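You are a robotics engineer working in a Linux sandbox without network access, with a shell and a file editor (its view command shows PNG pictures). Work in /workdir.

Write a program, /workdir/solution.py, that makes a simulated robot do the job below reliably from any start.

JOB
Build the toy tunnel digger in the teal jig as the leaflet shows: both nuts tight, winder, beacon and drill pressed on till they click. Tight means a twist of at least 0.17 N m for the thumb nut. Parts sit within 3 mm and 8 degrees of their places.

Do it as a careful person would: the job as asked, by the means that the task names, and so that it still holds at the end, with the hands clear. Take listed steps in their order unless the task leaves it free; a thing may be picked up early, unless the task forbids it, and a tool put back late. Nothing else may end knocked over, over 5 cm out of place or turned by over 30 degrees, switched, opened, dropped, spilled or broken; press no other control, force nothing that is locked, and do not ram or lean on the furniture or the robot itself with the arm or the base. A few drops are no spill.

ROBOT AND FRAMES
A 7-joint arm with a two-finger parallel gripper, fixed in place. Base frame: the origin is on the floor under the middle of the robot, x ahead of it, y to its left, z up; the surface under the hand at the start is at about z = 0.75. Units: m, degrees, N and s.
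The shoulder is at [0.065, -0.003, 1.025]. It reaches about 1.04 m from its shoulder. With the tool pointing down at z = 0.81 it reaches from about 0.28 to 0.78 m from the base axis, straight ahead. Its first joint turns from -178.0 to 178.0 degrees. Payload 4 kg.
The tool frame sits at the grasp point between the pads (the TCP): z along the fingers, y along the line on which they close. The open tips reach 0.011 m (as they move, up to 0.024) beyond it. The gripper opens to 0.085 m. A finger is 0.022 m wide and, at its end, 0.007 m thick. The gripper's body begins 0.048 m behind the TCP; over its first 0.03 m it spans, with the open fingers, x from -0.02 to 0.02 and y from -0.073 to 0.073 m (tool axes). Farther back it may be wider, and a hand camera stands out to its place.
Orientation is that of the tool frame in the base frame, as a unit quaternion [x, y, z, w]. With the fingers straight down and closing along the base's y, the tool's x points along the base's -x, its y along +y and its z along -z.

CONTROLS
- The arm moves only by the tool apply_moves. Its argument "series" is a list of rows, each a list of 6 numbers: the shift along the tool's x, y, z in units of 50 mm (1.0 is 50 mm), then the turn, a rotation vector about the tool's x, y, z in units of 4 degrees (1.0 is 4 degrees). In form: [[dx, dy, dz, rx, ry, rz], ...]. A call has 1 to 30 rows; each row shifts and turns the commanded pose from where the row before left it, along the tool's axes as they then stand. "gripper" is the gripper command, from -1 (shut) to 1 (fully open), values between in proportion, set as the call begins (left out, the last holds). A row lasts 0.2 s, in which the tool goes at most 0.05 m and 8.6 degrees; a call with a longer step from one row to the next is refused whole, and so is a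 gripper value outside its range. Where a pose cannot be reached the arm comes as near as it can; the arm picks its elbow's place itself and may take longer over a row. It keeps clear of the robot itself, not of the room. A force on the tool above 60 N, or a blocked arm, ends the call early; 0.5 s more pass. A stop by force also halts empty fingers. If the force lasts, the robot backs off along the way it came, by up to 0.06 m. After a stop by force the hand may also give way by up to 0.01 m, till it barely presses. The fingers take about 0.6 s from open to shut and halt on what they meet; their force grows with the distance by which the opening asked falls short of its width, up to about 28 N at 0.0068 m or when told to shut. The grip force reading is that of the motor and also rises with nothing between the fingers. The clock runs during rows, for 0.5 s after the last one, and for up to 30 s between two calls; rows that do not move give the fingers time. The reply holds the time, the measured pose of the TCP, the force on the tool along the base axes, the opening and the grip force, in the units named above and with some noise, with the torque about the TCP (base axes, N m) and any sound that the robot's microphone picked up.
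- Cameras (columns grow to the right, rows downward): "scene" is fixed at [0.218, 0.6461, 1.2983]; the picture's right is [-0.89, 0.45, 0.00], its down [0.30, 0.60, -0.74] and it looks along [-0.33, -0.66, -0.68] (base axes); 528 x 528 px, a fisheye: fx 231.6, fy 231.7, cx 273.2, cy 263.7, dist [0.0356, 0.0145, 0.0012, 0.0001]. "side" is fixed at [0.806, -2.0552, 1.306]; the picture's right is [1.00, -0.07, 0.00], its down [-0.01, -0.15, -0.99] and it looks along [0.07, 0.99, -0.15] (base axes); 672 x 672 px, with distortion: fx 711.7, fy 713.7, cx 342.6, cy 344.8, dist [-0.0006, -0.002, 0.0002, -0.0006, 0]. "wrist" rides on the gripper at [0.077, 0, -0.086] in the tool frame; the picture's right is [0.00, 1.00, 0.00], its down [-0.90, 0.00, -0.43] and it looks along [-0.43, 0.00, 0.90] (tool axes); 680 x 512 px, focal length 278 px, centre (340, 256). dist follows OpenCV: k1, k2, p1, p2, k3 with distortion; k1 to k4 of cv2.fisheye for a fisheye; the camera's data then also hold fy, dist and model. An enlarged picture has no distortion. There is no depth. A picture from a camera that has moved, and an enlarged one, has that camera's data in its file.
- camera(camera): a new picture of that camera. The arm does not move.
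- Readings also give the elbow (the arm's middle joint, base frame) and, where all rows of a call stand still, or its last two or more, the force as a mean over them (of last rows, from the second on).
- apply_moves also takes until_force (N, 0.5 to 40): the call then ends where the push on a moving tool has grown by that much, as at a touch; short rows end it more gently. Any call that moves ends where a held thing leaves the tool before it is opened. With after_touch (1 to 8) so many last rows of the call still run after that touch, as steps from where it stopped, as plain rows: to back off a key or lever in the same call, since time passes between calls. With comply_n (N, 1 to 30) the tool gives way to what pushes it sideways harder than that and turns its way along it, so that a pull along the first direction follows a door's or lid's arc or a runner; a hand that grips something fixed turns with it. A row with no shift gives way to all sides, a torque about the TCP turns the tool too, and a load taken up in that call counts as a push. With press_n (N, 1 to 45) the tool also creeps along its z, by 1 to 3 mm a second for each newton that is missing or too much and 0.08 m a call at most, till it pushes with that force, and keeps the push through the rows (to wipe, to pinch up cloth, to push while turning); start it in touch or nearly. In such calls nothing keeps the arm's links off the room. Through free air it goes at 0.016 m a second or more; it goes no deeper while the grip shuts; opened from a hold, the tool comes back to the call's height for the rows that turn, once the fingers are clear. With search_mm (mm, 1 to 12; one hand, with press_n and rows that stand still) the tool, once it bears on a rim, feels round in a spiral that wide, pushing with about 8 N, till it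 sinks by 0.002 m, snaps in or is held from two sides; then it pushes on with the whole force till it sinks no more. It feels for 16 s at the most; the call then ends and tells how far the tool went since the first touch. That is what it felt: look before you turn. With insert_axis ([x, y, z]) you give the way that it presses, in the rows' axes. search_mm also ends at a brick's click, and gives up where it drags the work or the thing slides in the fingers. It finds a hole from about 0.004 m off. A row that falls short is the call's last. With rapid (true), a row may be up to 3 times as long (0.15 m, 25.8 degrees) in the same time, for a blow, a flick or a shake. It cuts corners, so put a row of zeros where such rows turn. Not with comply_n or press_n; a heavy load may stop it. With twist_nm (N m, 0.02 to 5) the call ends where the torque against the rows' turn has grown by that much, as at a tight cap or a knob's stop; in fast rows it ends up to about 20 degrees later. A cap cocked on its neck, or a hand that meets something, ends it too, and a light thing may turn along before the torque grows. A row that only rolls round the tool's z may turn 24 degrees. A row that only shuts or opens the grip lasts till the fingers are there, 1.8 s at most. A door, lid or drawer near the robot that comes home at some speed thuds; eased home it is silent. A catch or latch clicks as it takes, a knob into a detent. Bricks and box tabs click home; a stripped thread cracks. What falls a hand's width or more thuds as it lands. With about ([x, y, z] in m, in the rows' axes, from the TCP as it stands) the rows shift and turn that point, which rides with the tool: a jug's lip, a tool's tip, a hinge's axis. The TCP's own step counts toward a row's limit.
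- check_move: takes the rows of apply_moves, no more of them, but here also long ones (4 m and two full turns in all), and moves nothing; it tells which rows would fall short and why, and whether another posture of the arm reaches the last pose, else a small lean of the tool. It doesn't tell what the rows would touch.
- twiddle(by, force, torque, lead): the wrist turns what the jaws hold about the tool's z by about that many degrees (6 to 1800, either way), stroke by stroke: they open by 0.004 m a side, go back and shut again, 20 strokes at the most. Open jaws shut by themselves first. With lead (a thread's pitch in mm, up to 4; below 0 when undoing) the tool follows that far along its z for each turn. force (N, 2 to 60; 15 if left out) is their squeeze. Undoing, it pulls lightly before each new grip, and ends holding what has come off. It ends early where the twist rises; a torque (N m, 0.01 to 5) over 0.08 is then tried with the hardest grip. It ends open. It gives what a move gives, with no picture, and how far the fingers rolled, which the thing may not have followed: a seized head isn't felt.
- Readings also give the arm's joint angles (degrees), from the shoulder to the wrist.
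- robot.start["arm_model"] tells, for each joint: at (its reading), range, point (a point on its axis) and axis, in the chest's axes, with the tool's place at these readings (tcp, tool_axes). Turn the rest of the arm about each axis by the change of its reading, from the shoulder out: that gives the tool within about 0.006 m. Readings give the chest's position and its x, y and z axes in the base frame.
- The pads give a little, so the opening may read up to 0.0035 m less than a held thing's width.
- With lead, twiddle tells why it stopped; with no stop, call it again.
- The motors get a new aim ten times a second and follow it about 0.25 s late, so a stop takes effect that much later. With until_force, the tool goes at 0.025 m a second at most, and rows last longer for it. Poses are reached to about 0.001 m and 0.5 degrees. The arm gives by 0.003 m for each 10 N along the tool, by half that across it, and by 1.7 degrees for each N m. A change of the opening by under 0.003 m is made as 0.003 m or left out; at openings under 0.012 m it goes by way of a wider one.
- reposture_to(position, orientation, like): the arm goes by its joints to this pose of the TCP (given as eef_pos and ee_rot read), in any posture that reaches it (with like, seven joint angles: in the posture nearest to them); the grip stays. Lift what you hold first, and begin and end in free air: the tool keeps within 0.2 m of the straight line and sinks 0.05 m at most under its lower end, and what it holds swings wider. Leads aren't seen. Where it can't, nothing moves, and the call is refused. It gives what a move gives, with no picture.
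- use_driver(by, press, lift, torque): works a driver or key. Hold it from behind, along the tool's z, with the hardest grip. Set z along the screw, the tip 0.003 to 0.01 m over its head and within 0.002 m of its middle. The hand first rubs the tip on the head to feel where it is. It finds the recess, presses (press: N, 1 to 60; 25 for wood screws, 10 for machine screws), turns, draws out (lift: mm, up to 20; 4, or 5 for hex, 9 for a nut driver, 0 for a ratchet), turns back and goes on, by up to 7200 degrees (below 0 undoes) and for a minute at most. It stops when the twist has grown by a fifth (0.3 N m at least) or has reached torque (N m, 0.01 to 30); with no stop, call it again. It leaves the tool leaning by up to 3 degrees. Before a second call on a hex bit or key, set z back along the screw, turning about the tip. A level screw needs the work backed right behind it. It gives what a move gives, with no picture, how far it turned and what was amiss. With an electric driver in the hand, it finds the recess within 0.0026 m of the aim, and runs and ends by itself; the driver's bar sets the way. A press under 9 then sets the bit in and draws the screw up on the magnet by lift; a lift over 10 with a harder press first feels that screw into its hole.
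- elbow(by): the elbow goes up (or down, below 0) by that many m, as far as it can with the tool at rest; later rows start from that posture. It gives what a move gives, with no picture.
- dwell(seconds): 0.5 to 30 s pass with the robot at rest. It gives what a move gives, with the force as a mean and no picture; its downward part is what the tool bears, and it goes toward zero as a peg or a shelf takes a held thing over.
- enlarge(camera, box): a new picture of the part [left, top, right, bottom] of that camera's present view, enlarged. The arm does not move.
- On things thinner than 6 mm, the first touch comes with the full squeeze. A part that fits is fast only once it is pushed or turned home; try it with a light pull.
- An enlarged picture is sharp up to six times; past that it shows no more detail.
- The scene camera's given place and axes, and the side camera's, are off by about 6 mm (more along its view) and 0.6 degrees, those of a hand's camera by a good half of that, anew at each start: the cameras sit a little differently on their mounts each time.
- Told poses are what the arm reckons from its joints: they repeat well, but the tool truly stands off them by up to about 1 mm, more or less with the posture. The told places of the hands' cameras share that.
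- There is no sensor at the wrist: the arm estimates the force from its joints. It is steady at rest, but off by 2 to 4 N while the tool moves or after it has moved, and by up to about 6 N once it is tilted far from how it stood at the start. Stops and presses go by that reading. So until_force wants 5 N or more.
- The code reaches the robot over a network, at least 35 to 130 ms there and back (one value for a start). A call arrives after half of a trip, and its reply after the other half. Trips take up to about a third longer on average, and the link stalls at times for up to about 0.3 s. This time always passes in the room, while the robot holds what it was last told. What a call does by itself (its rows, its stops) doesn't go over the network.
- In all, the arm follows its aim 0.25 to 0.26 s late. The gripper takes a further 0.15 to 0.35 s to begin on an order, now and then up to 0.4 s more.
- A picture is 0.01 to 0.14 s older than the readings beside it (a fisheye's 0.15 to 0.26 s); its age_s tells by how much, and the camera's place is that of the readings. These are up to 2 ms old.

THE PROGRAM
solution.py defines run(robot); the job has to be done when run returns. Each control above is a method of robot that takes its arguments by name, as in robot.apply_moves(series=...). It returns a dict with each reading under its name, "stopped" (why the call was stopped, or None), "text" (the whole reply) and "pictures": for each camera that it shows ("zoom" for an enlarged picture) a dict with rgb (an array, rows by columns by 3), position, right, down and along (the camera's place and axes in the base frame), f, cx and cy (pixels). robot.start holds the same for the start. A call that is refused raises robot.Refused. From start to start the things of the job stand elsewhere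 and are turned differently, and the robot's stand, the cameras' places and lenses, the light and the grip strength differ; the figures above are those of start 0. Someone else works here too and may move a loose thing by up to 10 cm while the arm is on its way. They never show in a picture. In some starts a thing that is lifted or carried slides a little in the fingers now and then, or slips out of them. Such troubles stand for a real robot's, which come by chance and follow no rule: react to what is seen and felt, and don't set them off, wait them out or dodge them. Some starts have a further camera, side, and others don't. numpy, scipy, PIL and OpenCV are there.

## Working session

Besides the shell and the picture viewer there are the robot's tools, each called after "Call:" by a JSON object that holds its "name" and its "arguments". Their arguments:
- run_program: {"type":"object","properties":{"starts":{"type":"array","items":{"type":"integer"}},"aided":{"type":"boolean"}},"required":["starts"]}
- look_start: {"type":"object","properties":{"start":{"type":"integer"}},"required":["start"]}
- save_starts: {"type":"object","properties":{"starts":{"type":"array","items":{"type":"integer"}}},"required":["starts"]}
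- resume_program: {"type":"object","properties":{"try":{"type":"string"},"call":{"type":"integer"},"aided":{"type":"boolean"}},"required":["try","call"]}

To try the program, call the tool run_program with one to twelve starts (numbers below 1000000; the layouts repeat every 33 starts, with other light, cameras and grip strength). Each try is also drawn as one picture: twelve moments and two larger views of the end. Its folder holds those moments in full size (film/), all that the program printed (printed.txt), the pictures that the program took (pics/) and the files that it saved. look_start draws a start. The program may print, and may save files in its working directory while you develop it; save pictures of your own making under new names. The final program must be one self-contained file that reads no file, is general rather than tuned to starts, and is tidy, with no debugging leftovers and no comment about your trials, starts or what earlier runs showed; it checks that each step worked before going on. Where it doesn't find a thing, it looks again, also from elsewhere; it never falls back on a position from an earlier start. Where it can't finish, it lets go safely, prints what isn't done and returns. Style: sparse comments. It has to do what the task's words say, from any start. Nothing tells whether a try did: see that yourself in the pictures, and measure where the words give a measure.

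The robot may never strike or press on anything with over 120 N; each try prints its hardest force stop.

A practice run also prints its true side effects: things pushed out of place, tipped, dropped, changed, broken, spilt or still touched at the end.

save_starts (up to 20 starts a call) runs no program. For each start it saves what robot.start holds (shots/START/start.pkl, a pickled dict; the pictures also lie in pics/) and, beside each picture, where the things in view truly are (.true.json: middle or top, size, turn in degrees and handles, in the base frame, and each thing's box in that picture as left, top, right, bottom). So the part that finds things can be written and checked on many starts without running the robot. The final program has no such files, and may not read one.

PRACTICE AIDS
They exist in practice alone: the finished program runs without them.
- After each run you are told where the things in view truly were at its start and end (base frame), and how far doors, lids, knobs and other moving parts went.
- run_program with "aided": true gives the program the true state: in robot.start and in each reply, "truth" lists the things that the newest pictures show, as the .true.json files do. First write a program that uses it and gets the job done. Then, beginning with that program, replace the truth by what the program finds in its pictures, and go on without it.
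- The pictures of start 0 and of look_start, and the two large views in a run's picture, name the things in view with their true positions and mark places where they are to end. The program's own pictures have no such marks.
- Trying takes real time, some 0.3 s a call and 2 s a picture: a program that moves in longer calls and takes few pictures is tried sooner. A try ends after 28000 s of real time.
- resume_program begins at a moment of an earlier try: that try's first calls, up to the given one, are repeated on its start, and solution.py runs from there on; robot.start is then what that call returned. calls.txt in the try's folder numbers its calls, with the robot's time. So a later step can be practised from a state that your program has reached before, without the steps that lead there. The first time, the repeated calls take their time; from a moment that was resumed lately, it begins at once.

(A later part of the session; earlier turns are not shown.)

```bash
cd /workdir/dev && cat s8_job.py tail.py; ls extra.py; tail -3 ../solution.py
```

```text
# ---------------------------------------------------------------- the job

# entry: how far out the part is clear of the toy; snug: where its close fit begins; stop: where it first comes to rest (mm)
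Step = collections.namedtuple('Step', 'name support place entry snug stop')
STEPS = [Step(name, support, flat(*np.array(at) * MM, yaw), *np.array(depths) * MM) for name, support, at, yaw, depths in (
    ('chassis', 'jig', (0, 0, 28.1), 0, (12, 12, 0)),
    ('axle', 'chassis', (-66, 0, 13.5), 0, (45, 19, 0)),
    ('axle', 'chassis', (66, 0, 13.5), 0, (45, 19, 0)),
    ('motor', 'chassis', (-40, 0, 3), 0, (27, 8, 0)),
    ('red gear', 'chassis', (0, 0, 19.6), 0, (50, 50, 0)),
    ('blue gear', 'chassis', (33, 0, 19.6), 180 / 14, (17, 17, 0)),
    ('shaft', 'chassis', (86, 0, 38), 0, (11, 11, 0)),
    ('shell', 'chassis', (0, 0, 30), 0, (40, 27, 0)),
    ('nut', 'shell', (0, 0, 25.4), 0, (23, 14, 6.2)),
    ('nut', 'shell', (-82, 0, 25.4), 0, (23, 14, 6.2)),
    ('winder', 'shell', (-40, 0, 26), 0, (19, 13, 1.6)),
    ('seat', 'shell', (56, 0, 25.4), 0, (6, 6, 0)),
    ('cab', 'shell', (56, 0, 25.4), 0, (31, 6, 0)),
    ('beacon', 'cab', (0, 0, 42), 0, (7, 7, 1.3)),
    ('pipe', 'shell', (19, 18.5, 25.4), 0, (15, 15, 0)),
    ('pipe', 'shell', (19, -18.5, 25.4), 0, (15, 15, 0)),
    ('drill', 'shaft', (19, 0, 0), 0, (26, 20, 3)))]
PRESSED = ('winder', 'beacon', 'drill')
PEGS = {'nut': (3, 13.6), 'winder': (2.5, 12)}


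class Builder(Workplace):
    def __init__(self, robot):
        super().__init__(robot)
        self.fitted, self.peg_offset = [], np.eye(4)

    def named(self, name):
        return next(t for t in [self.jig, *self.fitted] if t.name == name)

    def home(self, step):
        return self.named(step.support).pose @ step.place @ self.peg_offset

    def way_out(self, step):
        return self.home(step)[:3, 0] if step.name == 'drill' else EZ

    def short(self, step):
        """How far the held part still is from home, along its way in."""
        return (self.arm.tool @ inv(self.grip) - self.home(step))[:3, 3] @ self.way_out(step)

    def loose(self):
        return [t for t in self.things if t.kind and t not in self.fitted]

    def fetch(self, step):
        thing = min([t for t in self.loose() if t.name == step.name], key=lambda t: gap(t.pose, self.home(step))[0])
        self.bring(thing, self.site(thing, self.home(step), (step.entry + 0.015) * self.way_out(step)))

    def finished_toy(self):
        places, toy = {'jig': self.jig.pose}, []
        for step in STEPS:
            places[step.name] = places[step.support] @ step.place
            toy.append((self.kinds[step.name].shape, places[step.name]))
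        return toy

    def hemmed_in(self):
        """A loose part that the growing toy would put out of reach."""
        toy, fixed = self.finished_toy(), bodies(t for t in self.things if not t.kind)
        turn = {t: max(k for k, step in enumerate(STEPS) if step.name == t.name) for t in self.loose()}
        for thing, last in turn.items():
            later = bodies(t for t in turn if t is not thing and turn[t] >= last)
            if not Site(thing.kind, thing.pose, fixed + toy[:last] + later, self.bench).has_grip(3):
                if self.site(thing, thing.pose).has_grip(3):
                    return thing

    def put_aside(self, thing, obstacles=()):
        source = self.site(thing, thing.pose)
        goals = self.spots(thing, [*self.finished_toy(), *obstacles])
        if goals:
            goal = min(goals, key=lambda site: first_move([source, site]).cost)
            self.bring(thing, goal)
            self.set_down(goal.pose)

    def make_room(self):
        while thing := self.hemmed_in():
            log('HEMMED', thing.name)  #D
            before = thing.pose
            self.put_aside(thing)
            if thing.pose is before:
                return

    def unblock(self, thing):
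        """Looks again at a part that the hand can't get at, and moves a loose neighbour that is in the way."""
        self.search(thing)
        for other in sorted(self.loose(), key=lambda t: gap(t.pose, thing.pose)[0])[:6]:
            if Site(thing.kind, thing.pose, self.known(thing, other) + self.walls, self.bench).has_grip(4):
                if other is not thing:
                    log('UNBLOCK', other.name)  #D
                    self.put_aside(other, [(block((-0.06, 0.06), (-0.06, 0.06), (0, 0.05)), flat(*thing.pose[:3, 3]))])
                return

    def close_up(self, shape, *poses):
        """A picture of a part on or over the toy. It also tells where the toy now stands, for that has play in the jig."""
        view = self.arm.photo(np.vstack([apply(T, shape.corners) for T in poses]), max(0.015, 0.045 - shape.radius))
        body = next(t for name in ('shell', 'chassis', 'jig') for t in [self.jig, *self.fitted] if t.name == name)
        others, middle = nearby(self.known(body), poses[0][:3, 3], 0.2), poses[0][:3, 3]
        fits = [fit([view], body.shape, body.pose, (1.2, 1.2, 0, 0, 0, 0.7), others, about=middle),
                settle([view], body.shape, body.pose, 6 * MM, 3, others, middle)]
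        (near, count), (far, _) = [agreement([view], body.shape, T, others) for T in fits]
        move = fits[far > 1.12 * near] @ inv(body.pose)
        log('toy', body.name, near, far, count, (apply(move, middle) - middle) @ body.pose[:3, :3] / MM, yaw_of(move))  #D
        if max(near, far) < 0.25 or count < 60:
            return view, False
        for thing in self.fitted or [self.jig]:
            thing.pose = move @ thing.pose
        return view, True

    def find_peg(self, step, view):
        """Measures a peg that comes up through the shell, where it has play."""
        peg, place = peg_shape(*PEGS[step.name]), self.named('shell').pose @ step.place
        others = bodies(t for t in self.things if t is self.held or t.name in ('shell', 'nut'))
        T = settle([view], peg, place, 2.4 * MM, 0, others)
        score, count = agreement([view], peg, T, others)
        log('peg', score, count, (inv(place) @ T)[:3, 3] / MM)  #D
        shot(view, [(peg, T), (self.held.shape, self.held.pose)], others[:0], 'over ' + step.name)  #D
        if score > 0.2 and count > 25 and gap(place, T)[0] < 2.8 * MM:
            self.peg_offset = inv(place) @ T
            return True
        return False

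    def find_support(self, step, view):
        support, middle = self.named(step.support), self.home(step)[:3, 3]
        others = nearby(self.known(support), middle, 0.2)
        T = fit([view], support.shape, support.pose, (0.8, 0.8, 0, 0, 0, 0.3), others, about=middle, reaches=(1.5, 1, 0.6, 0.4))
        score, count = agreement([view], support.shape, T, others)
        log('support', support.name, score, count, apply(inv(self.home(step)), (T @ step.place)[:3, 3]) / MM, yaw_of(inv(support.pose) @ T), 'tilt', angle(self.arm.tool[:3, 2], -EZ), 'posture', np.round(posture(self.arm.tool), 2))  #D
        shot(view, [(support.shape, T), (self.held.shape, self.held.pose)], [o for o in others if o[0] is not self.held.shape], 'over ' + step.name)  #D
        if score > 0.15:
            support.pose = T
        return score > 0.15

    def take_aim(self, step):
        """Over the part's place, measures the part in the fingers and what it goes onto."""
        arm, thing = self.arm, self.held

        def hover():
            return shifted(self.home(step), (step.entry + 0.015) * self.way_out(step)) @ self.grip
        for aside in (0, 0.05):
            self.travel(within_reach(shifted(hover(), -aside * self.jig.pose[:3, 1])))
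            thing.pose = arm.tool @ inv(self.grip)
            view, located = self.close_up(thing.shape, self.home(step), thing.pose)
            if not self.check_hold(view):
                raise Trouble(f'the {thing.name} lies askew in the fingers')
            if not (workable(self.home(step) @ self.grip)
                    and clearance(hand_shape(arm.width), self.home(step) @ self.grip, self.known(thing)) > -0.7 * MM):
                raise Trouble(f'the {thing.name} has slid too far in the fingers')
            if located and (self.find_peg if step.name in PEGS else self.find_support)(step, view):
                break
        if np.any(np.greater(gap(arm.aim, within_reach(hover())), (0.008, 3))):
            self.travel(within_reach(hover()))

    def insert(self, step):
        """Brings the held part to rest in its place; tells whether it got there."""
        arm, home, out = self.arm, self.home(step), self.way_out(step)
        inside = step.stop + np.clip((step.snug - step.stop) / 3, 2.2 * MM, 8 * MM)
        arm.sounds = []
        arm.steer(shifted(home, (step.snug + 2 * MM) * out) @ self.grip, shifted(home, -2.5 * MM * out) @ self.grip)
        where = lambda: apply(inv(home), (arm.tool @ inv(self.grip))[:3, 3]) / MM  #D
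        log('insert', where(), 'force', arm.force @ home[:3, :3], arm.sounds)  #D
        if inside < self.short(step) < step.snug + 3 * MM and self.holding():
            arm.grope(-out)
            log('  groped', where(), 'force', arm.force @ home[:3, :3], arm.sounds)  #D
        self.mind_hold()
        if self.short(step) > inside:
            return False
        if step.name == 'nut' and self.short(step) < 2.5 * MM:
            self.withdraw(step)
            self.grip = pose((0, 0, 14 * MM), rot(EX, 180)) @ self.grip
            raise Trouble('the nut is upside down: its thread does not catch')
        if step.name in PRESSED:
            for force in (10, 16, 22, 28):
                if not self.clicked():
                    arm.feel(shifted(arm.aim, -0.022 * out), 0.0015, force)
                    log('press', force, where(), arm.sounds)  #D
            return self.clicked()
        return True

    def withdraw(self, step):
        self.arm.feel(shifted(self.arm.aim, (step.entry + 0.012 - self.short(step)) * self.way_out(step)), 0.005, 20)
        self.arm.trim()

    def clicked(self):
        return any('snap' in sound or 'click' in sound for sound in self.arm.sounds)

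    def tighten(self, step, nut):
        """Screws a nut down in half turns. The fingers open only across the toy, where they clear the pegs."""
        arm, height, stiff, first = self.arm, step.stop, 0, None
        for stroke in range(36):
            if first is None:
                (self.verify if stroke else self.confirm)(step, nut, height)
                centre = np.r_[nut.pose[:2, 3], self.home(step)[2, 3] + 9 * MM + finger_reach(0.0248)]
                first = max([pose(centre, self.home(step)[:3, :3] @ rot(EZ, a) @ DOWN) for a in (0, 180)], key=lambda T: posture(T)[2])
                arm.open_to(0.036)
                self.travel(shifted(first, (height + 0.02) * EZ))
            arm.trim()
            arm.run([shifted(first, (height + z) * EZ) for z in (0.006, 0.003, 0)])
            astride = arm.tool[2, 3] - first[2, 3] < height + 2 * MM
            if astride:
                arm.open_to(0)
            if not astride or arm.width < 0.02:
                log('MISSED NUT', stroke, arm.width)  #D
                arm.open_to(0.036)
                arm.run([shifted(arm.aim, 0.035 * EZ)], rest=2)
                first = None
                continue
            free = arm.roll(180, 14, twist_nm=0.25)
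            turned = wrap(yaw_of(first) - yaw_of(arm.aim) - 90) + 90
            height = max(height - turned / 360 * MM, 0)
            free or log('stroke', stroke, turned, 'h', height / MM, 'at', apply(inv(first), arm.tool[:3, 3]) / MM, 'w', arm.width / MM, 'F', arm.force, arm.reply['torque'], arm.sounds)  #D
            stiff = stiff + 1 if not free and turned < 45 else 0
            tight = stiff >= (3 if height < MM else 6)
            arm.open_to(0.036)
            arm.run([shifted(arm.aim, (0.035 if tight else 0.009) * EZ)], rest=2 * tight)
            if tight:
                return
            arm.roll(-turned, 14)
        raise Lost('a nut does not get tight')

    def verify(self, step, thing, height=0.0):
        """Looks at a part on the toy; tells whether it sits in its place."""
        shape = thing.shape
        thing.pose = shifted(self.home(step), height * EZ)
        view, _ = self.close_up(shape, thing.pose)
        home, turn = shifted(self.home(step), height * EZ), min(thing.kind.period / 2, 8)
        others = nearby(self.known(thing), home[:3, 3], 0.2)
        fits = [fit([view], shape, home, (1.5, 1.5, 0.1, 0, 0, turn / 4), others), settle([view], shape, home, 3 * MM, turn, others)]
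        (near, count), (far, _) = [agreement([view], shape, T, others) for T in fits]
        thing.pose = fits[far > 1.12 * near]
        free = fit([view], shape, thing.pose, (2, 2, 3, 4, 4, 2 if thing.kind.period else 0), others)  #D
        log('placed', thing.name, near, far, count, apply(inv(home), thing.pose[:3, 3]) / MM, yaw_of(inv(home) @ thing.pose), 'free', agreement([view], thing.shape, free, others)[0], apply(inv(home), free[:3, 3]) / MM, rotvec((inv(home) @ free)[:3, :3]))  #D
        shot(view, [(thing.shape, thing.pose)], others, 'placed ' + thing.name)  #D
        return max(near, far) > 0.25 and gap(home, thing.pose)[0] < 3.5 * MM

    def confirm(self, step, thing, height=0.0):
        """Makes sure that a part sits in its place, looking from other sides where one picture leaves doubt."""
        if not self.verify(step, thing, height):
            log('NOT SEATED')  #D
            self.search(thing)
            home, corners = shifted(self.home(step), height * EZ), thing.shape.corners
            if min(np.abs(apply(home @ S, corners) - apply(thing.pose, corners)).max() for S in thing.kind.alike) > 4.5 * MM:
                raise Trouble(f'the {thing.name} is not in its place')
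            thing.pose = shifted(home, (apply(thing.pose, thing.shape.middle) - apply(home, thing.shape.middle)) * [1, 1, 0])

    def install(self, step):
        self.peg_offset = np.eye(4)
        self.fetch(step)
        thing = self.held
        for _ in range(4):
            self.take_aim(step)
            if self.insert(step):
                break
            self.withdraw(step)
        else:
            raise Trouble(f'the {step.name} does not go in')
        self.let_go(0.04 * EZ)
        if step.name == 'nut':
            self.tighten(step, thing)
        (self.verify if step.name in ('nut', *PRESSED) else self.confirm)(step, thing)
        if step.name == 'shell':
            # The shell hides the chassis from now on, and stands on its studs.
            move = thing.pose @ inv(self.home(step))
            for inner in self.fitted:
                inner.pose = move @ inner.pose
        self.fitted.append(thing)

    def persist(self, action, *args):
        """Tries an action till it works, putting right in between what went wrong."""
        reason = None
        for _ in range(8):
            try:
                self.recover()
                if isinstance(reason, Blocked):
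                    self.unblock(reason.thing)
                return action(*args)
            except Trouble as trouble:
                log('TROUBLE', trouble)  #D
                reason = trouble
        raise Lost(reason)


def run(robot):
    builder = Builder(robot)
    builder.find_jig()
    builder.measure_up()
    builder.persist(builder.make_room)
    for step in STEPS:
        builder.persist(builder.install, step)


# ================= development only
import pickle, time, os, traceback
np.set_printoptions(precision=2, suppress=True, linewidth=200)
CALLS = [0]; SHOTS = [0]; T0 = time.time()
def log(*a):
    f = lambda x: ('%.2f' % x if abs(x) > 0.9 or x == 0 else '%.3g' % x) if isinstance(x, (float, np.floating)) else '(' + ' '.join(map(f, x)) + ')' if isinstance(x, (tuple, list, np.ndarray)) else str(x)
    g = lambda x: np.round(x, 1 if np.abs(x).max() > 1 else 3) if isinstance(x, np.ndarray) and x.size else x
    with open('log.txt', 'a') as o: print(CALLS[0], *[f(g(x)) for x in a], file=o)
def shot(view, items, others, text, k=''):
    im = (255 * (view.rgb / 255) ** 0.7).astype('u1').copy()
    for i, (shape, T) in enumerate(items):
        for p in view.edges(shape, T, [o for j, o in enumerate(items) if j != i] + list(others), most=900)[1]:
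            cv2.circle(im, tuple(np.round(p * 16).astype(int)), 14, (255, 0, 255), -1, cv2.LINE_AA, 4)
    im = im[::-1, ::-1].copy(); cv2.putText(im, f'{CALLS[0]} {text}', (4, 24), 0, 0.8, (255, 0, 0), 2)
    cv2.imwrite(f'v{CALLS[0]:04d}{k}.jpg', im[..., ::-1])
    w = WORLD[0]
    pickle.dump(dict(view=dict(tool=view.tool, f=view.f, centre=view.centre, width=view.width, rgb=view.rgb.astype('u1')), text=text, state=state_of(w)), open(f'v{CALLS[0]:04d}{k}.pkl', 'wb'))
WORLD = [None]
def extra(r): return ' | '.join(r['text'].split('chest axes')[1].split('\n')[1:])
class Counted:
    def __init__(s, robot): s._r = robot; s.start = robot.start; s.Refused = robot.Refused
    def __getattr__(s, name):
        def call(**k):
            r = getattr(s._r, name)(**k); CALLS[0] += 1
            with open('replies.txt', 'a') as o: print(CALLS[0], name, {a: (len(b) if a == 'series' else b) for a, b in k.items()}, {a: b for a, b in r.items() if a not in ('pictures', 'truth', 'text', 'chest axes', 'chest position')}, repr(r.get('text')), file=o)
            return r
        return call
def state_of(w):
    return dict(mount=w.arm.mount, white=w.arm.white, aim=w.arm.aim, tool=w.arm.tool, area=w.area, things=[(t.name, t.pose) for t in w.things], fitted=[w.things.index(t) for t in w.fitted], calls=CALLS[0],
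                held=w.held and w.things.index(w.held), held_width=w.held_width, grip=w.grip, opening=w.opening, pic={k: v for k, v in w.arm.robot.start['pictures']['wrist'].items()} if False else None)
def restore(w, s):
    w.arm.mount, w.arm.white, w.arm.aim, w.area, CALLS[0] = s['mount'], s['white'], s['aim'], s['area'], s['calls']
    fixed = dict(jig=jig_shape, leaflet=leaflet_shape, rest=rest_shape)
    w.things = [Thing(n, fixed[n](), T) if n in fixed else Thing(n, w.kinds[n].shape, T, w.kinds[n]) for n, T in s['things']]
    w.jig = w.things[0]; w.fitted = [w.things[i] for i in s['fitted']]
    w.held, w.grip, w.opening = s['held'] and w.things[s['held']], s['grip'], s['opening']
    frame, lo, hi = w.area
    w.walls = [(block((lo[0] - 0.5, lo[0] - 0.1), (-1, 1), (0, 1)), frame), (block((-1, 1), (hi[1] + 0.03, hi[1] + 0.5), (0, 1)), frame)]
def run(robot):
    w = WORLD[0] = Builder(Counted(robot))
    try:
        if RESUME:
            restore(w, pickle.load(open(RESUME, 'rb')))
            w.arm.robot.start = dict(w.arm.robot.start, pictures=dict(wrist=dict(rgb=np.zeros((512, 680, 3)), **pickle.load(open(os.path.dirname(RESUME) + '/cam.pkl', 'rb')))))
        else:
            w.find_jig(); w.measure_up()
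        pickle.dump({k: w.arm.robot.start['pictures']['wrist'][k] for k in ('f', 'cx', 'cy')}, open('cam.pkl', 'wb'))
        if not w.fitted:
            pickle.dump(state_of(w), open('state_.pkl', 'wb')); w.persist(w.make_room)
        for k in range(len(w.fitted), UNTIL):
            pickle.dump(state_of(w), open(f'state{k}.pkl', 'wb'))
            log('=== step', k, STEPS[k].name, 'clock', w.arm.reply['clock'], 'real', time.time() - T0)
            w.persist(w.install, STEPS[k])
        pickle.dump(state_of(w), open(f'state{UNTIL}.pkl', 'wb'))
    except Exception:
        log(traceback.format_exc()); print(traceback.format_exc()[-120:])
        log(traceback.format_exc()); print(traceback.format_exc()[-120:])
UNTIL=17
RESUME=''ls: cannot access 'extra.py': No such file or directory
```

Call:
{"name": "run_program", "arguments": {"starts": [5,12,18,21,29,24,25,27,28,30,32,17]}}

```text
start 5: the program ran to its end; ended at 955 s after 552 calls; force stops 0; side effects: none; picture: runs/024_start5/film.png
truly, at the start (base frame, m): black chassis middle [0.244, 0.68, 0.784], turned -48.0 degrees; wheel axle middle [0.117, 0.661, 0.777], turned -57.0 degrees; wheel axle middle [0.199, 0.557, 0.777], turned -12.0 degrees; white motor middle [0.01, 0.61, 0.782], turned -66.0 degrees; red gear middle [0.078, 0.528, 0.761], turned -123.0 degrees; blue gear middle [0.208, 0.405, 0.761], turned -107.0 degrees; green shaft middle [0.267, 0.45, 0.772], turned 28.0 degrees; yellow shell middle [0.642, 0.295, 0.77], turned -43.0 degrees; exhaust pipe middle [0.326, 0.344, 0.773], turned -129.0 degrees; exhaust pipe middle [0.474, 0.186, 0.773], turned -166.0 degrees; red seat middle [0.383, 0.307, 0.765], turned -160.0 degrees; orange cab middle [0.624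, 0.178, 0.774], turned -33.0 degrees; thumb nut middle [0.532, 0.381, 0.757], turned -39.0 degrees; thumb nut middle [0.431, 0.328, 0.757], turned -161.0 degrees; blue beacon middle [0.441, 0.252, 0.76], turned -146.0 degrees; silver winder middle [0.735, 0.188, 0.766], turned -73.0 degrees
truly, at the end (base frame, m): black chassis middle [0.398, 0.485, 0.812], turned -45.0 degrees; wheel axle middle [0.446, 0.439, 0.792], turned -44.0 degrees; wheel axle middle [0.351, 0.531, 0.792], turned 136.0 degrees; white motor middle [0.37, 0.513, 0.814], turned -45.0 degrees; red gear middle [0.399, 0.485, 0.809], turned -88.0 degrees; blue gear middle [0.422, 0.462, 0.809], turned -86.0 degrees; green shaft middle [0.459, 0.424, 0.816], turned 48.0 degrees; yellow shell middle [0.399, 0.484, 0.828], turned -45.0 degrees; exhaust pipe middle [0.425, 0.484, 0.857], turned -42.0 degrees; exhaust pipe middle [0.399, 0.457, 0.857], turned -61.0 degrees; red seat middle [0.439, 0.444, 0.849], turned -45.0 degrees; orange cab middle [0.437, 0.445, 0.858], turned -45.0 degrees; thumb nut middle [0.34, 0.543, 0.841], turned -54.0 degrees; thumb nut middle [0.398, 0.485, 0.841], turned -94.0 degrees; blue beacon middle [0.437, 0.445, 0.886], turned -131.0 degrees; silver winder middle [0.37, 0.513, 0.851], turned 134.0 degrees

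start 12: the program ran to its end; ended at 498 s after 229 calls; force stops 0; side effects: digger motor is still touched; picture: runs/024_start12/film.png
truly, at the start (base frame, m): black chassis middle [0.292, 0.722, 0.784], turned 142.0 degrees; wheel axle middle [0.113, 0.655, 0.777], turned -30.0 degrees; wheel axle middle [0.256, 0.617, 0.777], turned -43.0 degrees; white motor middle [0.184, 0.567, 0.782], turned 179.0 degrees; red gear middle [0.202, 0.481, 0.761], turned 25.0 degrees; blue gear middle [0.389, 0.456, 0.761], turned 102.0 degrees; green shaft middle [0.276, 0.494, 0.772], turned 48.0 degrees; yellow shell middle [0.75, 0.339, 0.77], turned 149.0 degrees; exhaust pipe middle [0.464, 0.373, 0.773], turned -28.0 degrees; exhaust pipe middle [0.559, 0.493, 0.773], turned -177.0 degrees; red seat middle [0.616, 0.18, 0.765], turned 110.0 degrees; orange cab middle [0.746, 0.176, 0.774], turned 127.0 degrees; thumb nut middle [0.464, 0.28, 0.757], turned -121.0 degrees; thumb nut middle [0.533, 0.226, 0.757], turned 14.0 degrees; blue beacon middle [0.653, 0.218, 0.76], turned -46.0 degrees; silver winder middle [0.407, 0.385, 0.766], turned 97.0 degrees
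truly, at the end (base frame, m): black chassis middle [0.435, 0.521, 0.812], turned -45.0 degrees; wheel axle middle [0.482, 0.474, 0.792], turned -45.0 degrees; wheel axle middle [0.388, 0.567, 0.792], turned -45.0 degrees; white motor middle [0.387, 0.474, 0.937], turned -136.0 degrees; red gear middle [0.202, 0.481, 0.761], turned 25.0 degrees; blue gear middle [0.389, 0.456, 0.761], turned 102.0 degrees; green shaft middle [0.276, 0.494, 0.772], turned 48.0 degrees; yellow shell middle [0.75, 0.339, 0.77], turned 149.0 degrees; exhaust pipe middle [0.464, 0.373, 0.773], turned -28.0 degrees; exhaust pipe middle [0.559, 0.493, 0.773], turned -177.0 degrees; red seat middle [0.616, 0.18, 0.765], turned 110.0 degrees; orange cab middle [0.746, 0.176, 0.774], turned 127.0 degrees; thumb nut middle [0.464, 0.28, 0.757], turned -121.0 degrees; thumb nut middle [0.533, 0.226, 0.757], turned 14.0 degrees; blue beacon middle [0.653, 0.218, 0.76], turned -46.0 degrees; silver winder middle [0.407, 0.385, 0.766], turned 97.0 degrees
on.py", line 1386, in search
    raise Lost(f'the {thing.name} was not found')
<run_path>.Lost: the motor was not found

start 18: the program ran to its end; ended at 1205 s after 678 calls; force stops 0; side effects: none; picture: runs/024_start18/film.png
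truly, at the start (base frame, m): black chassis middle [0.268, 0.793, 0.784], turned 135.0 degrees; wheel axle middle [0.135, 0.766, 0.777], turned -42.0 degrees; wheel axle middle [0.218, 0.622, 0.777], turned -28.0 degrees; white motor middle [0.226, 0.511, 0.782], turned -158.0 degrees; red gear middle [0.43, 0.37, 0.761], turned 110.0 degrees; blue gear middle [0.136, 0.658, 0.761], turned 108.0 degrees; green shaft middle [0.354, 0.525, 0.772], turned 38.0 degrees; yellow shell middle [0.778, 0.403, 0.77], turned 42.0 degrees; exhaust pipe middle [0.63, 0.444, 0.773], turned 130.0 degrees; exhaust pipe middle [0.648, 0.195, 0.773], turned 168.0 degrees; red seat middle [0.602, 0.264, 0.765], turned 104.0 degrees; orange cab middle [0.719, 0.248, 0.774], turned 117.0 degrees; thumb nut middle [0.584, 0.469, 0.757], turned 3.0 degrees; thumb nut middle [0.404, 0.432, 0.757], turned -17.0 degrees; blue beacon middle [0.541, 0.285, 0.76], turned -146.0 degrees; silver winder middle [0.639, 0.303, 0.766], turned -142.0 degrees
truly, at the end (base frame, m): black chassis middle [0.435, 0.591, 0.812], turned -45.0 degrees; wheel axle middle [0.483, 0.545, 0.792], turned -44.0 degrees; wheel axle middle [0.388, 0.638, 0.792], turned -45.0 degrees; white motor middle [0.408, 0.619, 0.814], turned 135.0 degrees; red gear middle [0.435, 0.591, 0.809], turned -5.0 degrees; blue gear middle [0.459, 0.568, 0.809], turned 145.0 degrees; green shaft middle [0.495, 0.53, 0.816], turned 45.0 degrees; yellow shell middle [0.435, 0.591, 0.828], turned -45.0 degrees; exhaust pipe middle [0.462, 0.591, 0.857], turned -155.0 degrees; exhaust pipe middle [0.435, 0.565, 0.857], turned -86.0 degrees; red seat middle [0.475, 0.552, 0.849], turned -45.0 degrees; orange cab middle [0.474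, 0.552, 0.858], turned 135.0 degrees; thumb nut middle [0.377, 0.649, 0.841], turned -38.0 degrees; thumb nut middle [0.435, 0.591, 0.841], turned 8.0 degrees; blue beacon middle [0.474, 0.552, 0.886], turned 168.0 degrees; silver winder middle [0.408, 0.619, 0.851], turned -44.0 degrees

start 21: the program ran to its end; ended at 1046 s after 612 calls; force stops 0; side effects: none; picture: runs/024_start21/film.png
truly, at the start (base frame, m): black chassis middle [0.325, 0.725, 0.784], turned -47.0 degrees; wheel axle middle [0.228, 0.681, 0.777], turned -42.0 degrees; wheel axle middle [0.298, 0.589, 0.777], turned -63.0 degrees; white motor middle [0.149, 0.633, 0.782], turned -99.0 degrees; red gear middle [0.168, 0.555, 0.761], turned -43.0 degrees; blue gear middle [0.327, 0.42, 0.761], turned -30.0 degrees; green shaft middle [0.402, 0.443, 0.772], turned 59.0 degrees; yellow shell middle [0.849, 0.366, 0.77], turned 61.0 degrees; exhaust pipe middle [0.439, 0.365, 0.773], turned 54.0 degrees; exhaust pipe middle [0.47, 0.446, 0.773], turned -24.0 degrees; red seat middle [0.534, 0.214, 0.765], turned 110.0 degrees; orange cab middle [0.686, 0.366, 0.774], turned 127.0 degrees; thumb nut middle [0.496, 0.33, 0.757], turned -103.0 degrees; thumb nut middle [0.632, 0.417, 0.757], turned 77.0 degrees; blue beacon middle [0.736, 0.115, 0.76], turned 158.0 degrees; silver winder middle [0.613, 0.179, 0.766], turned -12.0 degrees
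truly, at the end (base frame, m): black chassis middle [0.504, 0.52, 0.812], turned -45.0 degrees; wheel axle middle [0.551, 0.472, 0.792], turned -45.0 degrees; wheel axle middle [0.457, 0.566, 0.792], turned -45.0 degrees; white motor middle [0.476, 0.547, 0.814], turned -45.0 degrees; red gear middle [0.504, 0.52, 0.809], turned -6.0 degrees; blue gear middle [0.528, 0.496, 0.809], turned 17.0 degrees; green shaft middle [0.565, 0.459, 0.816], turned 56.0 degrees; yellow shell middle [0.504, 0.518, 0.828], turned -46.0 degrees; exhaust pipe middle [0.505, 0.492, 0.857], turned 141.0 degrees; exhaust pipe middle [0.531, 0.518, 0.857], turned 50.0 degrees; red seat middle [0.544, 0.478, 0.849], turned -46.0 degrees; orange cab middle [0.544, 0.479, 0.858], turned 134.0 degrees; thumb nut middle [0.446, 0.578, 0.841], turned -110.0 degrees; thumb nut middle [0.504, 0.52, 0.841], turned 16.0 degrees; blue beacon middle [0.544, 0.479, 0.886], turned -173.0 degrees; silver winder middle [0.476, 0.547, 0.851], turned 134.0 degrees

start 29: the program ran to its end; ended at 940 s after 540 calls; force stops 0; side effects: none; picture: runs/024_start29/film.png
truly, at the start (base frame, m): black chassis middle [0.887, -0.281, 0.784], turned 135.0 degrees; wheel axle middle [0.763, -0.136, 0.777], turned -133.0 degrees; wheel axle middle [0.718, -0.204, 0.777], turned -136.0 degrees; white motor middle [0.615, -0.276, 0.782], turned 91.0 degrees; red gear middle [0.596, -0.178, 0.761], turned -109.0 degrees; blue gear middle [0.704, -0.34, 0.761], turned 149.0 degrees; green shaft middle [0.548, -0.254, 0.772], turned -45.0 degrees; yellow shell middle [0.378, -0.765, 0.77], turned 106.0 degrees; exhaust pipe middle [0.523, -0.369, 0.773], turned 65.0 degrees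; exhaust pipe middle [0.265, -0.636, 0.773], turned -75.0 degrees; red seat middle [0.425, -0.449, 0.765], turned 166.0 degrees; orange cab middle [0.218, -0.601, 0.774], turned 109.0 degrees; thumb nut middle [0.452, -0.4, 0.757], turned 123.0 degrees; thumb nut middle [0.47, -0.326, 0.757], turned 122.0 degrees; blue beacon middle [0.377, -0.435, 0.76], turned 18.0 degrees; silver winder middle [0.484, -0.559, 0.766], turned 73.0 degrees
truly, at the end (base frame, m): black chassis middle [0.591, -0.435, 0.812], turned -134.0 degrees; wheel axle middle [0.546, -0.484, 0.792], turned -134.0 degrees; wheel axle middle [0.636, -0.386, 0.792], turned -133.0 degrees; white motor middle [0.618, -0.406, 0.814], turned -134.0 degrees; red gear middle [0.591, -0.435, 0.809], turned -54.0 degrees; blue gear middle [0.568, -0.459, 0.809], turned -123.0 degrees; green shaft middle [0.532, -0.496, 0.816], turned -42.0 degrees; yellow shell middle [0.591, -0.435, 0.828], turned -134.0 degrees; exhaust pipe middle [0.591, -0.462, 0.857], turned -39.0 degrees; exhaust pipe middle [0.565, -0.436, 0.857], turned 46.0 degrees; red seat middle [0.553, -0.476, 0.849], turned -134.0 degrees; orange cab middle [0.553, -0.476, 0.858], turned 136.0 degrees; thumb nut middle [0.591, -0.435, 0.841], turned -156.0 degrees; thumb nut middle [0.647, -0.375, 0.841], turned 162.0 degrees; blue beacon middle [0.553, -0.476, 0.886], turned 34.0 degrees; silver winder middle [0.618, -0.406, 0.851], turned -134.0 degrees

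start 24: the program ran to its end; ended at 898 s after 532 calls; force stops 0; side effects: none; picture: runs/024_start24/film.png
truly, at the start (base frame, m): black chassis middle [0.181, 0.738, 0.784], turned -39.0 degrees; wheel axle middle [0.026, 0.709, 0.777], turned -33.0 degrees; wheel axle middle [0.137, 0.628, 0.777], turned -59.0 degrees; white motor middle [0.194, 0.572, 0.782], turned 68.0 degrees; red gear middle [0.257, 0.333, 0.761], turned 139.0 degrees; blue gear middle [0.101, 0.521, 0.761], turned -116.0 degrees; green shaft middle [0.192, 0.479, 0.772], turned 43.0 degrees; yellow shell middle [0.683, 0.316, 0.77], turned -59.0 degrees; exhaust pipe middle [0.415, 0.246, 0.773], turned 132.0 degrees; exhaust pipe middle [0.576, 0.401, 0.773], turned 138.0 degrees; red seat middle [0.349, 0.327, 0.765], turned -102.0 degrees; orange cab middle [0.516, 0.177, 0.774], turned 37.0 degrees; thumb nut middle [0.252, 0.431, 0.757], turned 119.0 degrees; thumb nut middle [0.295, 0.461, 0.757], turned 51.0 degrees; blue beacon middle [0.442, 0.447, 0.76], turned -162.0 degrees; silver winder middle [0.532, 0.389, 0.766], turned 58.0 degrees
truly, at the end (base frame, m): black chassis middle [0.329, 0.556, 0.812], turned -45.0 degrees; wheel axle middle [0.375, 0.509, 0.792], turned -44.0 degrees; wheel axle middle [0.281, 0.602, 0.792], turned -44.0 degrees; white motor middle [0.3, 0.585, 0.814], turned 135.0 degrees; red gear middle [0.329, 0.556, 0.809], turned -168.0 degrees; blue gear middle [0.352, 0.532, 0.809], turned -111.0 degrees; green shaft middle [0.39, 0.496, 0.816], turned 56.0 degrees; yellow shell middle [0.329, 0.557, 0.828], turned -45.0 degrees; exhaust pipe middle [0.33, 0.531, 0.857], turned -122.0 degrees; exhaust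 pipe middle [0.356, 0.557, 0.857], turned -132.0 degrees; red seat middle [0.368, 0.518, 0.849], turned -45.0 degrees; orange cab middle [0.368, 0.518, 0.858], turned 135.0 degrees; thumb nut middle [0.271, 0.614, 0.841], turned 81.0 degrees; thumb nut middle [0.329, 0.556, 0.841], turned 106.0 degrees; blue beacon middle [0.368, 0.518, 0.886], turned -56.0 degrees; silver winder middle [0.3, 0.585, 0.851], turned 137.0 degrees

start 25: the program ran to its end; ended at 1010 s after 591 calls; force stops 0; side effects: none; picture: runs/024_start25/film.png
truly, at the start (base frame, m): black chassis middle [0.707, 0.393, 0.784], turned -87.0 degrees; wheel axle middle [0.6, 0.466, 0.777], turned -90.0 degrees; wheel axle middle [0.601, 0.376, 0.777], turned -105.0 degrees; white motor middle [0.504, 0.497, 0.782], turned 164.0 degrees; red gear middle [0.501, 0.382, 0.761], turned 179.0 degrees; blue gear middle [0.597, 0.305, 0.761], turned 5.0 degrees; green shaft middle [0.539, 0.215, 0.772], turned 32.0 degrees; yellow shell middle [0.719, -0.084, 0.77], turned -93.0 degrees; exhaust pipe middle [0.59, 0.054, 0.773], turned 110.0 degrees; exhaust pipe middle [0.477, -0.061, 0.773], turned -120.0 degrees; red seat middle [0.534, -0.104, 0.765], turned -58.0 degrees; orange cab middle [0.52, -0.287, 0.774], turned 170.0 degrees; thumb nut middle [0.527, 0.072, 0.757], turned 162.0 degrees; thumb nut middle [0.534, 0.022, 0.757], turned 133.0 degrees; blue beacon middle [0.838, -0.172, 0.76], turned -75.0 degrees; silver winder middle [0.735, -0.266, 0.766], turned 88.0 degrees
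truly, at the end (base frame, m): black chassis middle [0.675, 0.16, 0.812], turned -89.0 degrees; wheel axle middle [0.677, 0.094, 0.792], turned -88.0 degrees; wheel axle middle [0.674, 0.227, 0.792], turned -88.0 degrees; white motor middle [0.673, 0.2, 0.814], turned -89.0 degrees; red gear middle [0.675, 0.161, 0.809], turned -150.0 degrees; green shaft middle [0.677, 0.074, 0.816], turned 3.0 degrees; yellow shell middle [0.674, 0.159, 0.828], turned -89.0 degrees; exhaust pipe middle [0.694, 0.141, 0.857], turned -159.0 degrees; exhaust pipe middle [0.656, 0.14, 0.857], turned -14.0 degrees; red seat middle [0.676, 0.103, 0.849], turned -89.0 degrees; orange cab middle [0.676, 0.103, 0.858], turned -179.0 degrees; thumb nut middle [0.675, 0.16, 0.841], turned -143.0 degrees; thumb nut middle [0.673, 0.242, 0.841], turned 114.0 degrees; blue beacon middle [0.676, 0.103, 0.886], turned -74.0 degrees; silver winder middle [0.673, 0.2, 0.851], turned -88.0 degrees; brown drill middle [0.679, 0.007, 0.814], turned -177.0 degrees

start 27: the program ran to its end; ended at 2070 s after 970 calls; force stops 0; side effects: digger beacon is still touched; picture: runs/024_start27/film.png
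truly, at the start (base frame, m): black chassis middle [0.438, 0.569, 0.784], turned 38.0 degrees; wheel axle middle [0.288, 0.482, 0.777], turned -60.0 degrees; wheel axle middle [0.365, 0.408, 0.777], turned -60.0 degrees; white motor middle [0.248, 0.386, 0.782], turned 75.0 degrees; red gear middle [0.387, 0.177, 0.761], turned -40.0 degrees; blue gear middle [0.478, 0.168, 0.761], turned -133.0 degrees; green shaft middle [0.432, 0.237, 0.772], turned 58.0 degrees; yellow shell middle [0.746, 0.108, 0.77], turned -47.0 degrees; exhaust pipe middle [0.491, 0.046, 0.773], turned 60.0 degrees; exhaust pipe middle [0.634, -0.043, 0.773], turned 97.0 degrees; red seat middle [0.86, 0.004, 0.765], turned -56.0 degrees; orange cab middle [0.549, 0.106, 0.774], turned 35.0 degrees; thumb nut middle [0.604, 0.144, 0.757], turned 85.0 degrees; thumb nut middle [0.445, 0.132, 0.757], turned -17.0 degrees; blue beacon middle [0.692, -0.093, 0.76], turned 53.0 degrees; silver winder middle [0.756, -0.096, 0.766], turned -60.0 degrees
truly, at the end (base frame, m): black chassis middle [0.541, 0.273, 0.812], turned -44.0 degrees; wheel axle middle [0.588, 0.227, 0.792], turned 136.0 degrees; wheel axle middle [0.493, 0.319, 0.792], turned 136.0 degrees; white motor middle [0.512, 0.301, 0.814], turned -44.0 degrees; red gear middle [0.54, 0.274, 0.809], turned -88.0 degrees; blue gear middle [0.564, 0.251, 0.809], turned 171.0 degrees; green shaft middle [0.602, 0.214, 0.816], turned 46.0 degrees; yellow shell middle [0.541, 0.274, 0.828], turned -44.0 degrees; exhaust pipe middle [0.491, 0.046, 0.773], turned 60.0 degrees; exhaust pipe middle [0.634, -0.043, 0.773], turned 97.0 degrees; red seat middle [0.58, 0.234, 0.85], turned -44.0 degrees; orange cab middle [0.575, 0.229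, 0.861], turned -44.0 degrees; thumb nut middle [0.541, 0.273, 0.841], turned 82.0 degrees; thumb nut middle [0.482, 0.331, 0.841], turned -11.0 degrees; blue beacon middle [0.581, 0.236, 0.905], turned -54.0 degrees; silver winder middle [0.512, 0.301, 0.851], turned -44.0 degrees
^^^^^^^^^
  File "solution.py", line 1818, in persist
    raise Lost(reason)
<run_path>.Lost: the beacon does not go in

start 28: the program ran to its end; ended at 346 s after 188 calls; force stops 0; side effects: none; picture: runs/024_start28/film.png
truly, at the start (base frame, m): black chassis middle [0.161, 0.748, 0.784], turned -46.0 degrees; wheel axle middle [0.045, 0.711, 0.777], turned -33.0 degrees; wheel axle middle [0.128, 0.614, 0.777], turned -22.0 degrees; white motor middle [0.063, 0.537, 0.782], turned -59.0 degrees; red gear middle [0.001, 0.604, 0.761], turned -43.0 degrees; blue gear middle [-0.026, 0.654, 0.761], turned 123.0 degrees; green shaft middle [0.199, 0.467, 0.772], turned 49.0 degrees; yellow shell middle [0.708, 0.31, 0.77], turned 76.0 degrees; exhaust pipe middle [0.555, 0.298, 0.773], turned 65.0 degrees; exhaust pipe middle [0.636, 0.174, 0.773], turned -89.0 degrees; red seat middle [0.323, 0.362, 0.765], turned -140.0 degrees; orange cab middle [0.468, 0.154, 0.774], turned 23.0 degrees; thumb nut middle [0.287, 0.486, 0.757], turned -148.0 degrees; thumb nut middle [0.243, 0.363, 0.757], turned 37.0 degrees; blue beacon middle [0.344, 0.408, 0.76], turned -66.0 degrees; silver winder middle [0.463, 0.441, 0.766], turned 27.0 degrees
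truly, at the end (base frame, m): black chassis middle [0.328, 0.555, 0.812], turned -45.0 degrees; wheel axle middle [0.375, 0.508, 0.792], turned -45.0 degrees; wheel axle middle [0.282, 0.602, 0.792], turned -45.0 degrees; white motor middle [0.3, 0.584, 0.814], turned -45.0 degrees; red gear middle [0.328, 0.555, 0.809], turned -28.0 degrees; blue gear middle [0.056, 0.663, 0.76], turned -160.0 degrees; green shaft middle [0.199, 0.467, 0.772], turned 49.0 degrees; yellow shell middle [0.708, 0.31, 0.77], turned 76.0 degrees; exhaust pipe middle [0.555, 0.298, 0.773], turned 65.0 degrees; exhaust pipe middle [0.636, 0.174, 0.773], turned -89.0 degrees; red seat middle [0.323, 0.362, 0.765], turned -140.0 degrees; orange cab middle [0.468, 0.154, 0.774], turned 23.0 degrees; thumb nut middle [0.287, 0.486, 0.757], turned -148.0 degrees; thumb nut middle [0.243, 0.363, 0.757], turned 37.0 degrees; blue beacon middle [0.344, 0.408, 0.76], turned -66.0 degrees; silver winder middle [0.463, 0.441, 0.766], turned 27.0 degrees
y", line 1386, in search
    raise Lost(f'the {thing.name} was not found')
<run_path>.Lost: the blue gear was not found

start 30: the program ran to its end; ended at 992 s after 563 calls; force stops 0; side effects: none; picture: runs/024_start30/film.png
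truly, at the start (base frame, m): black chassis middle [0.299, 0.809, 0.784], turned -93.0 degrees; wheel axle middle [0.102, 0.604, 0.777], turned -46.0 degrees; wheel axle middle [0.241, 0.625, 0.777], turned -35.0 degrees; white motor middle [0.266, 0.544, 0.782], turned -153.0 degrees; red gear middle [0.15, 0.507, 0.761], turned -94.0 degrees; blue gear middle [0.062, 0.521, 0.761], turned -81.0 degrees; green shaft middle [0.295, 0.439, 0.772], turned 44.0 degrees; yellow shell middle [0.77, 0.348, 0.77], turned 24.0 degrees; exhaust pipe middle [0.544, 0.153, 0.773], turned 60.0 degrees; exhaust pipe middle [0.652, 0.268, 0.773], turned 178.0 degrees; red seat middle [0.64, 0.059, 0.765], turned -24.0 degrees; orange cab middle [0.557, 0.089, 0.774], turned 32.0 degrees; thumb nut middle [0.363, 0.381, 0.757], turned 154.0 degrees; thumb nut middle [0.46, 0.204, 0.757], turned -126.0 degrees; blue beacon middle [0.405, 0.32, 0.76], turned -167.0 degrees; silver winder middle [0.563, 0.362, 0.766], turned -154.0 degrees
truly, at the end (base frame, m): black chassis middle [0.399, 0.485, 0.812], turned -45.0 degrees; wheel axle middle [0.446, 0.439, 0.792], turned -44.0 degrees; wheel axle middle [0.352, 0.532, 0.792], turned -44.0 degrees; white motor middle [0.371, 0.513, 0.814], turned -45.0 degrees; red gear middle [0.4, 0.485, 0.809], turned -28.0 degrees; blue gear middle [0.423, 0.462, 0.809], turned -86.0 degrees; green shaft middle [0.46, 0.426, 0.816], turned 55.0 degrees; yellow shell middle [0.399, 0.485, 0.828], turned -45.0 degrees; exhaust pipe middle [0.399, 0.459, 0.857], turned -180.0 degrees; exhaust pipe middle [0.425, 0.484, 0.857], turned -78.0 degrees; red seat middle [0.438, 0.445, 0.849], turned -45.0 degrees; orange cab middle [0.439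, 0.446, 0.858], turned 45.0 degrees; thumb nut middle [0.399, 0.485, 0.841], turned -139.0 degrees; thumb nut middle [0.341, 0.543, 0.841], turned -133.0 degrees; blue beacon middle [0.439, 0.446, 0.886], turned -168.0 degrees; silver winder middle [0.371, 0.513, 0.851], turned -46.0 degrees

start 32: the program ran to its end; ended at 8 s after 5 calls; force stops 0; side effects: none; picture: runs/024_start32/film.png
truly, at the start (base frame, m): black chassis middle [0.2, 0.77, 0.784], turned -145.0 degrees; wheel axle middle [-0.012, 0.597, 0.777], turned -42.0 degrees; wheel axle middle [0.124, 0.594, 0.777], turned -55.0 degrees; white motor middle [0.206, 0.634, 0.782], turned 123.0 degrees; red gear middle [0.052, 0.509, 0.761], turned -166.0 degrees; blue gear middle [0.304, 0.368, 0.761], turned 42.0 degrees; green shaft middle [0.175, 0.418, 0.772], turned 13.0 degrees; yellow shell middle [0.523, 0.338, 0.77], turned -44.0 degrees; exhaust pipe middle [0.27, 0.307, 0.773], turned 83.0 degrees; exhaust pipe middle [0.612, 0.214, 0.773], turned 159.0 degrees; red seat middle [0.572, 0.153, 0.765], turned 146.0 degrees; orange cab middle [0.412, 0.161, 0.774], turned -5.0 degrees; thumb nut middle [0.343, 0.31, 0.757], turned -83.0 degrees; thumb nut middle [0.393, 0.342, 0.757], turned 41.0 degrees; blue beacon middle [0.68, 0.435, 0.76], turned 100.0 degrees; silver winder middle [0.7, 0.198, 0.766], turned -45.0 degrees
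truly, at the end (base frame, m): black chassis middle [0.2, 0.77, 0.784], turned -145.0 degrees; wheel axle middle [-0.012, 0.597, 0.777], turned -42.0 degrees; wheel axle middle [0.124, 0.594, 0.777], turned -55.0 degrees; white motor middle [0.206, 0.634, 0.782], turned 123.0 degrees; red gear middle [0.052, 0.509, 0.761], turned -166.0 degrees; blue gear middle [0.304, 0.368, 0.761], turned 42.0 degrees; green shaft middle [0.175, 0.418, 0.772], turned 13.0 degrees; yellow shell middle [0.523, 0.338, 0.77], turned -44.0 degrees; exhaust pipe middle [0.27, 0.307, 0.773], turned 83.0 degrees; exhaust pipe middle [0.612, 0.214, 0.773], turned 159.0 degrees; red seat middle [0.572, 0.153, 0.765], turned 146.0 degrees; orange cab middle [0.412, 0.161, 0.774], turned -5.0 degrees; thumb nut middle [0.343, 0.31, 0.757], turned -83.0 degrees; thumb nut middle [0.393, 0.342, 0.757], turned 41.0 degrees; blue beacon middle [0.68, 0.435, 0.76], turned 100.0 degrees; silver winder middle [0.7, 0.198, 0.766], turned -45.0 degrees
 1233, in travel
    raise Trouble('the arm was stopped on its way')
<run_path>.Trouble: the arm was stopped on its way

start 17: the program ran to its end; ended at 989 s after 569 calls; force stops 0; side effects: none; picture: runs/024_start17/film.png
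truly, at the start (base frame, m): black chassis middle [0.16, 0.775, 0.784], turned -39.0 degrees; wheel axle middle [0.04, 0.724, 0.777], turned -62.0 degrees; wheel axle middle [0.141, 0.636, 0.777], turned -75.0 degrees; white motor middle [0.003, 0.633, 0.782], turned -101.0 degrees; red gear middle [0.258, 0.863, 0.761], turned 146.0 degrees; blue gear middle [0.077, 0.568, 0.761], turned 58.0 degrees; green shaft middle [0.19, 0.481, 0.772], turned 45.0 degrees; yellow shell middle [0.693, 0.411, 0.77], turned -143.0 degrees; exhaust pipe middle [0.593, 0.428, 0.773], turned 5.0 degrees; exhaust pipe middle [0.303, 0.308, 0.773], turned 30.0 degrees; red seat middle [0.634, 0.269, 0.765], turned 35.0 degrees; orange cab middle [0.42, 0.211, 0.774], turned 119.0 degrees; thumb nut middle [0.348, 0.373, 0.757], turned 38.0 degrees; thumb nut middle [0.48, 0.451, 0.757], turned 69.0 degrees; blue beacon middle [0.546, 0.186, 0.76], turned 42.0 degrees; silver winder middle [0.361, 0.303, 0.766], turned 139.0 degrees
truly, at the end (base frame, m): black chassis middle [0.329, 0.555, 0.812], turned -44.0 degrees; wheel axle middle [0.378, 0.511, 0.792], turned -43.0 degrees; wheel axle middle [0.281, 0.602, 0.792], turned -43.0 degrees; white motor middle [0.3, 0.582, 0.814], turned -44.0 degrees; blue gear middle [0.353, 0.533, 0.809], turned 70.0 degrees; green shaft middle [0.391, 0.497, 0.816], turned 55.0 degrees; yellow shell middle [0.328, 0.556, 0.828], turned -44.0 degrees; exhaust pipe middle [0.33, 0.529, 0.857], turned 97.0 degrees; exhaust pipe middle [0.355, 0.556, 0.857], turned 122.0 degrees; red seat middle [0.369, 0.516, 0.849], turned -44.0 degrees; orange cab middle [0.369, 0.518, 0.858], turned 136.0 degrees; thumb nut middle [0.269, 0.612, 0.841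], turned 23.0 degrees; thumb nut middle [0.329, 0.555, 0.841], turned 141.0 degrees; blue beacon middle [0.369, 0.518, 0.886], turned 89.0 degrees; silver winder middle [0.3, 0.582, 0.851], turned -44.0 degrees; brown drill middle [0.439, 0.45, 0.814], turned -135.0 degrees
```

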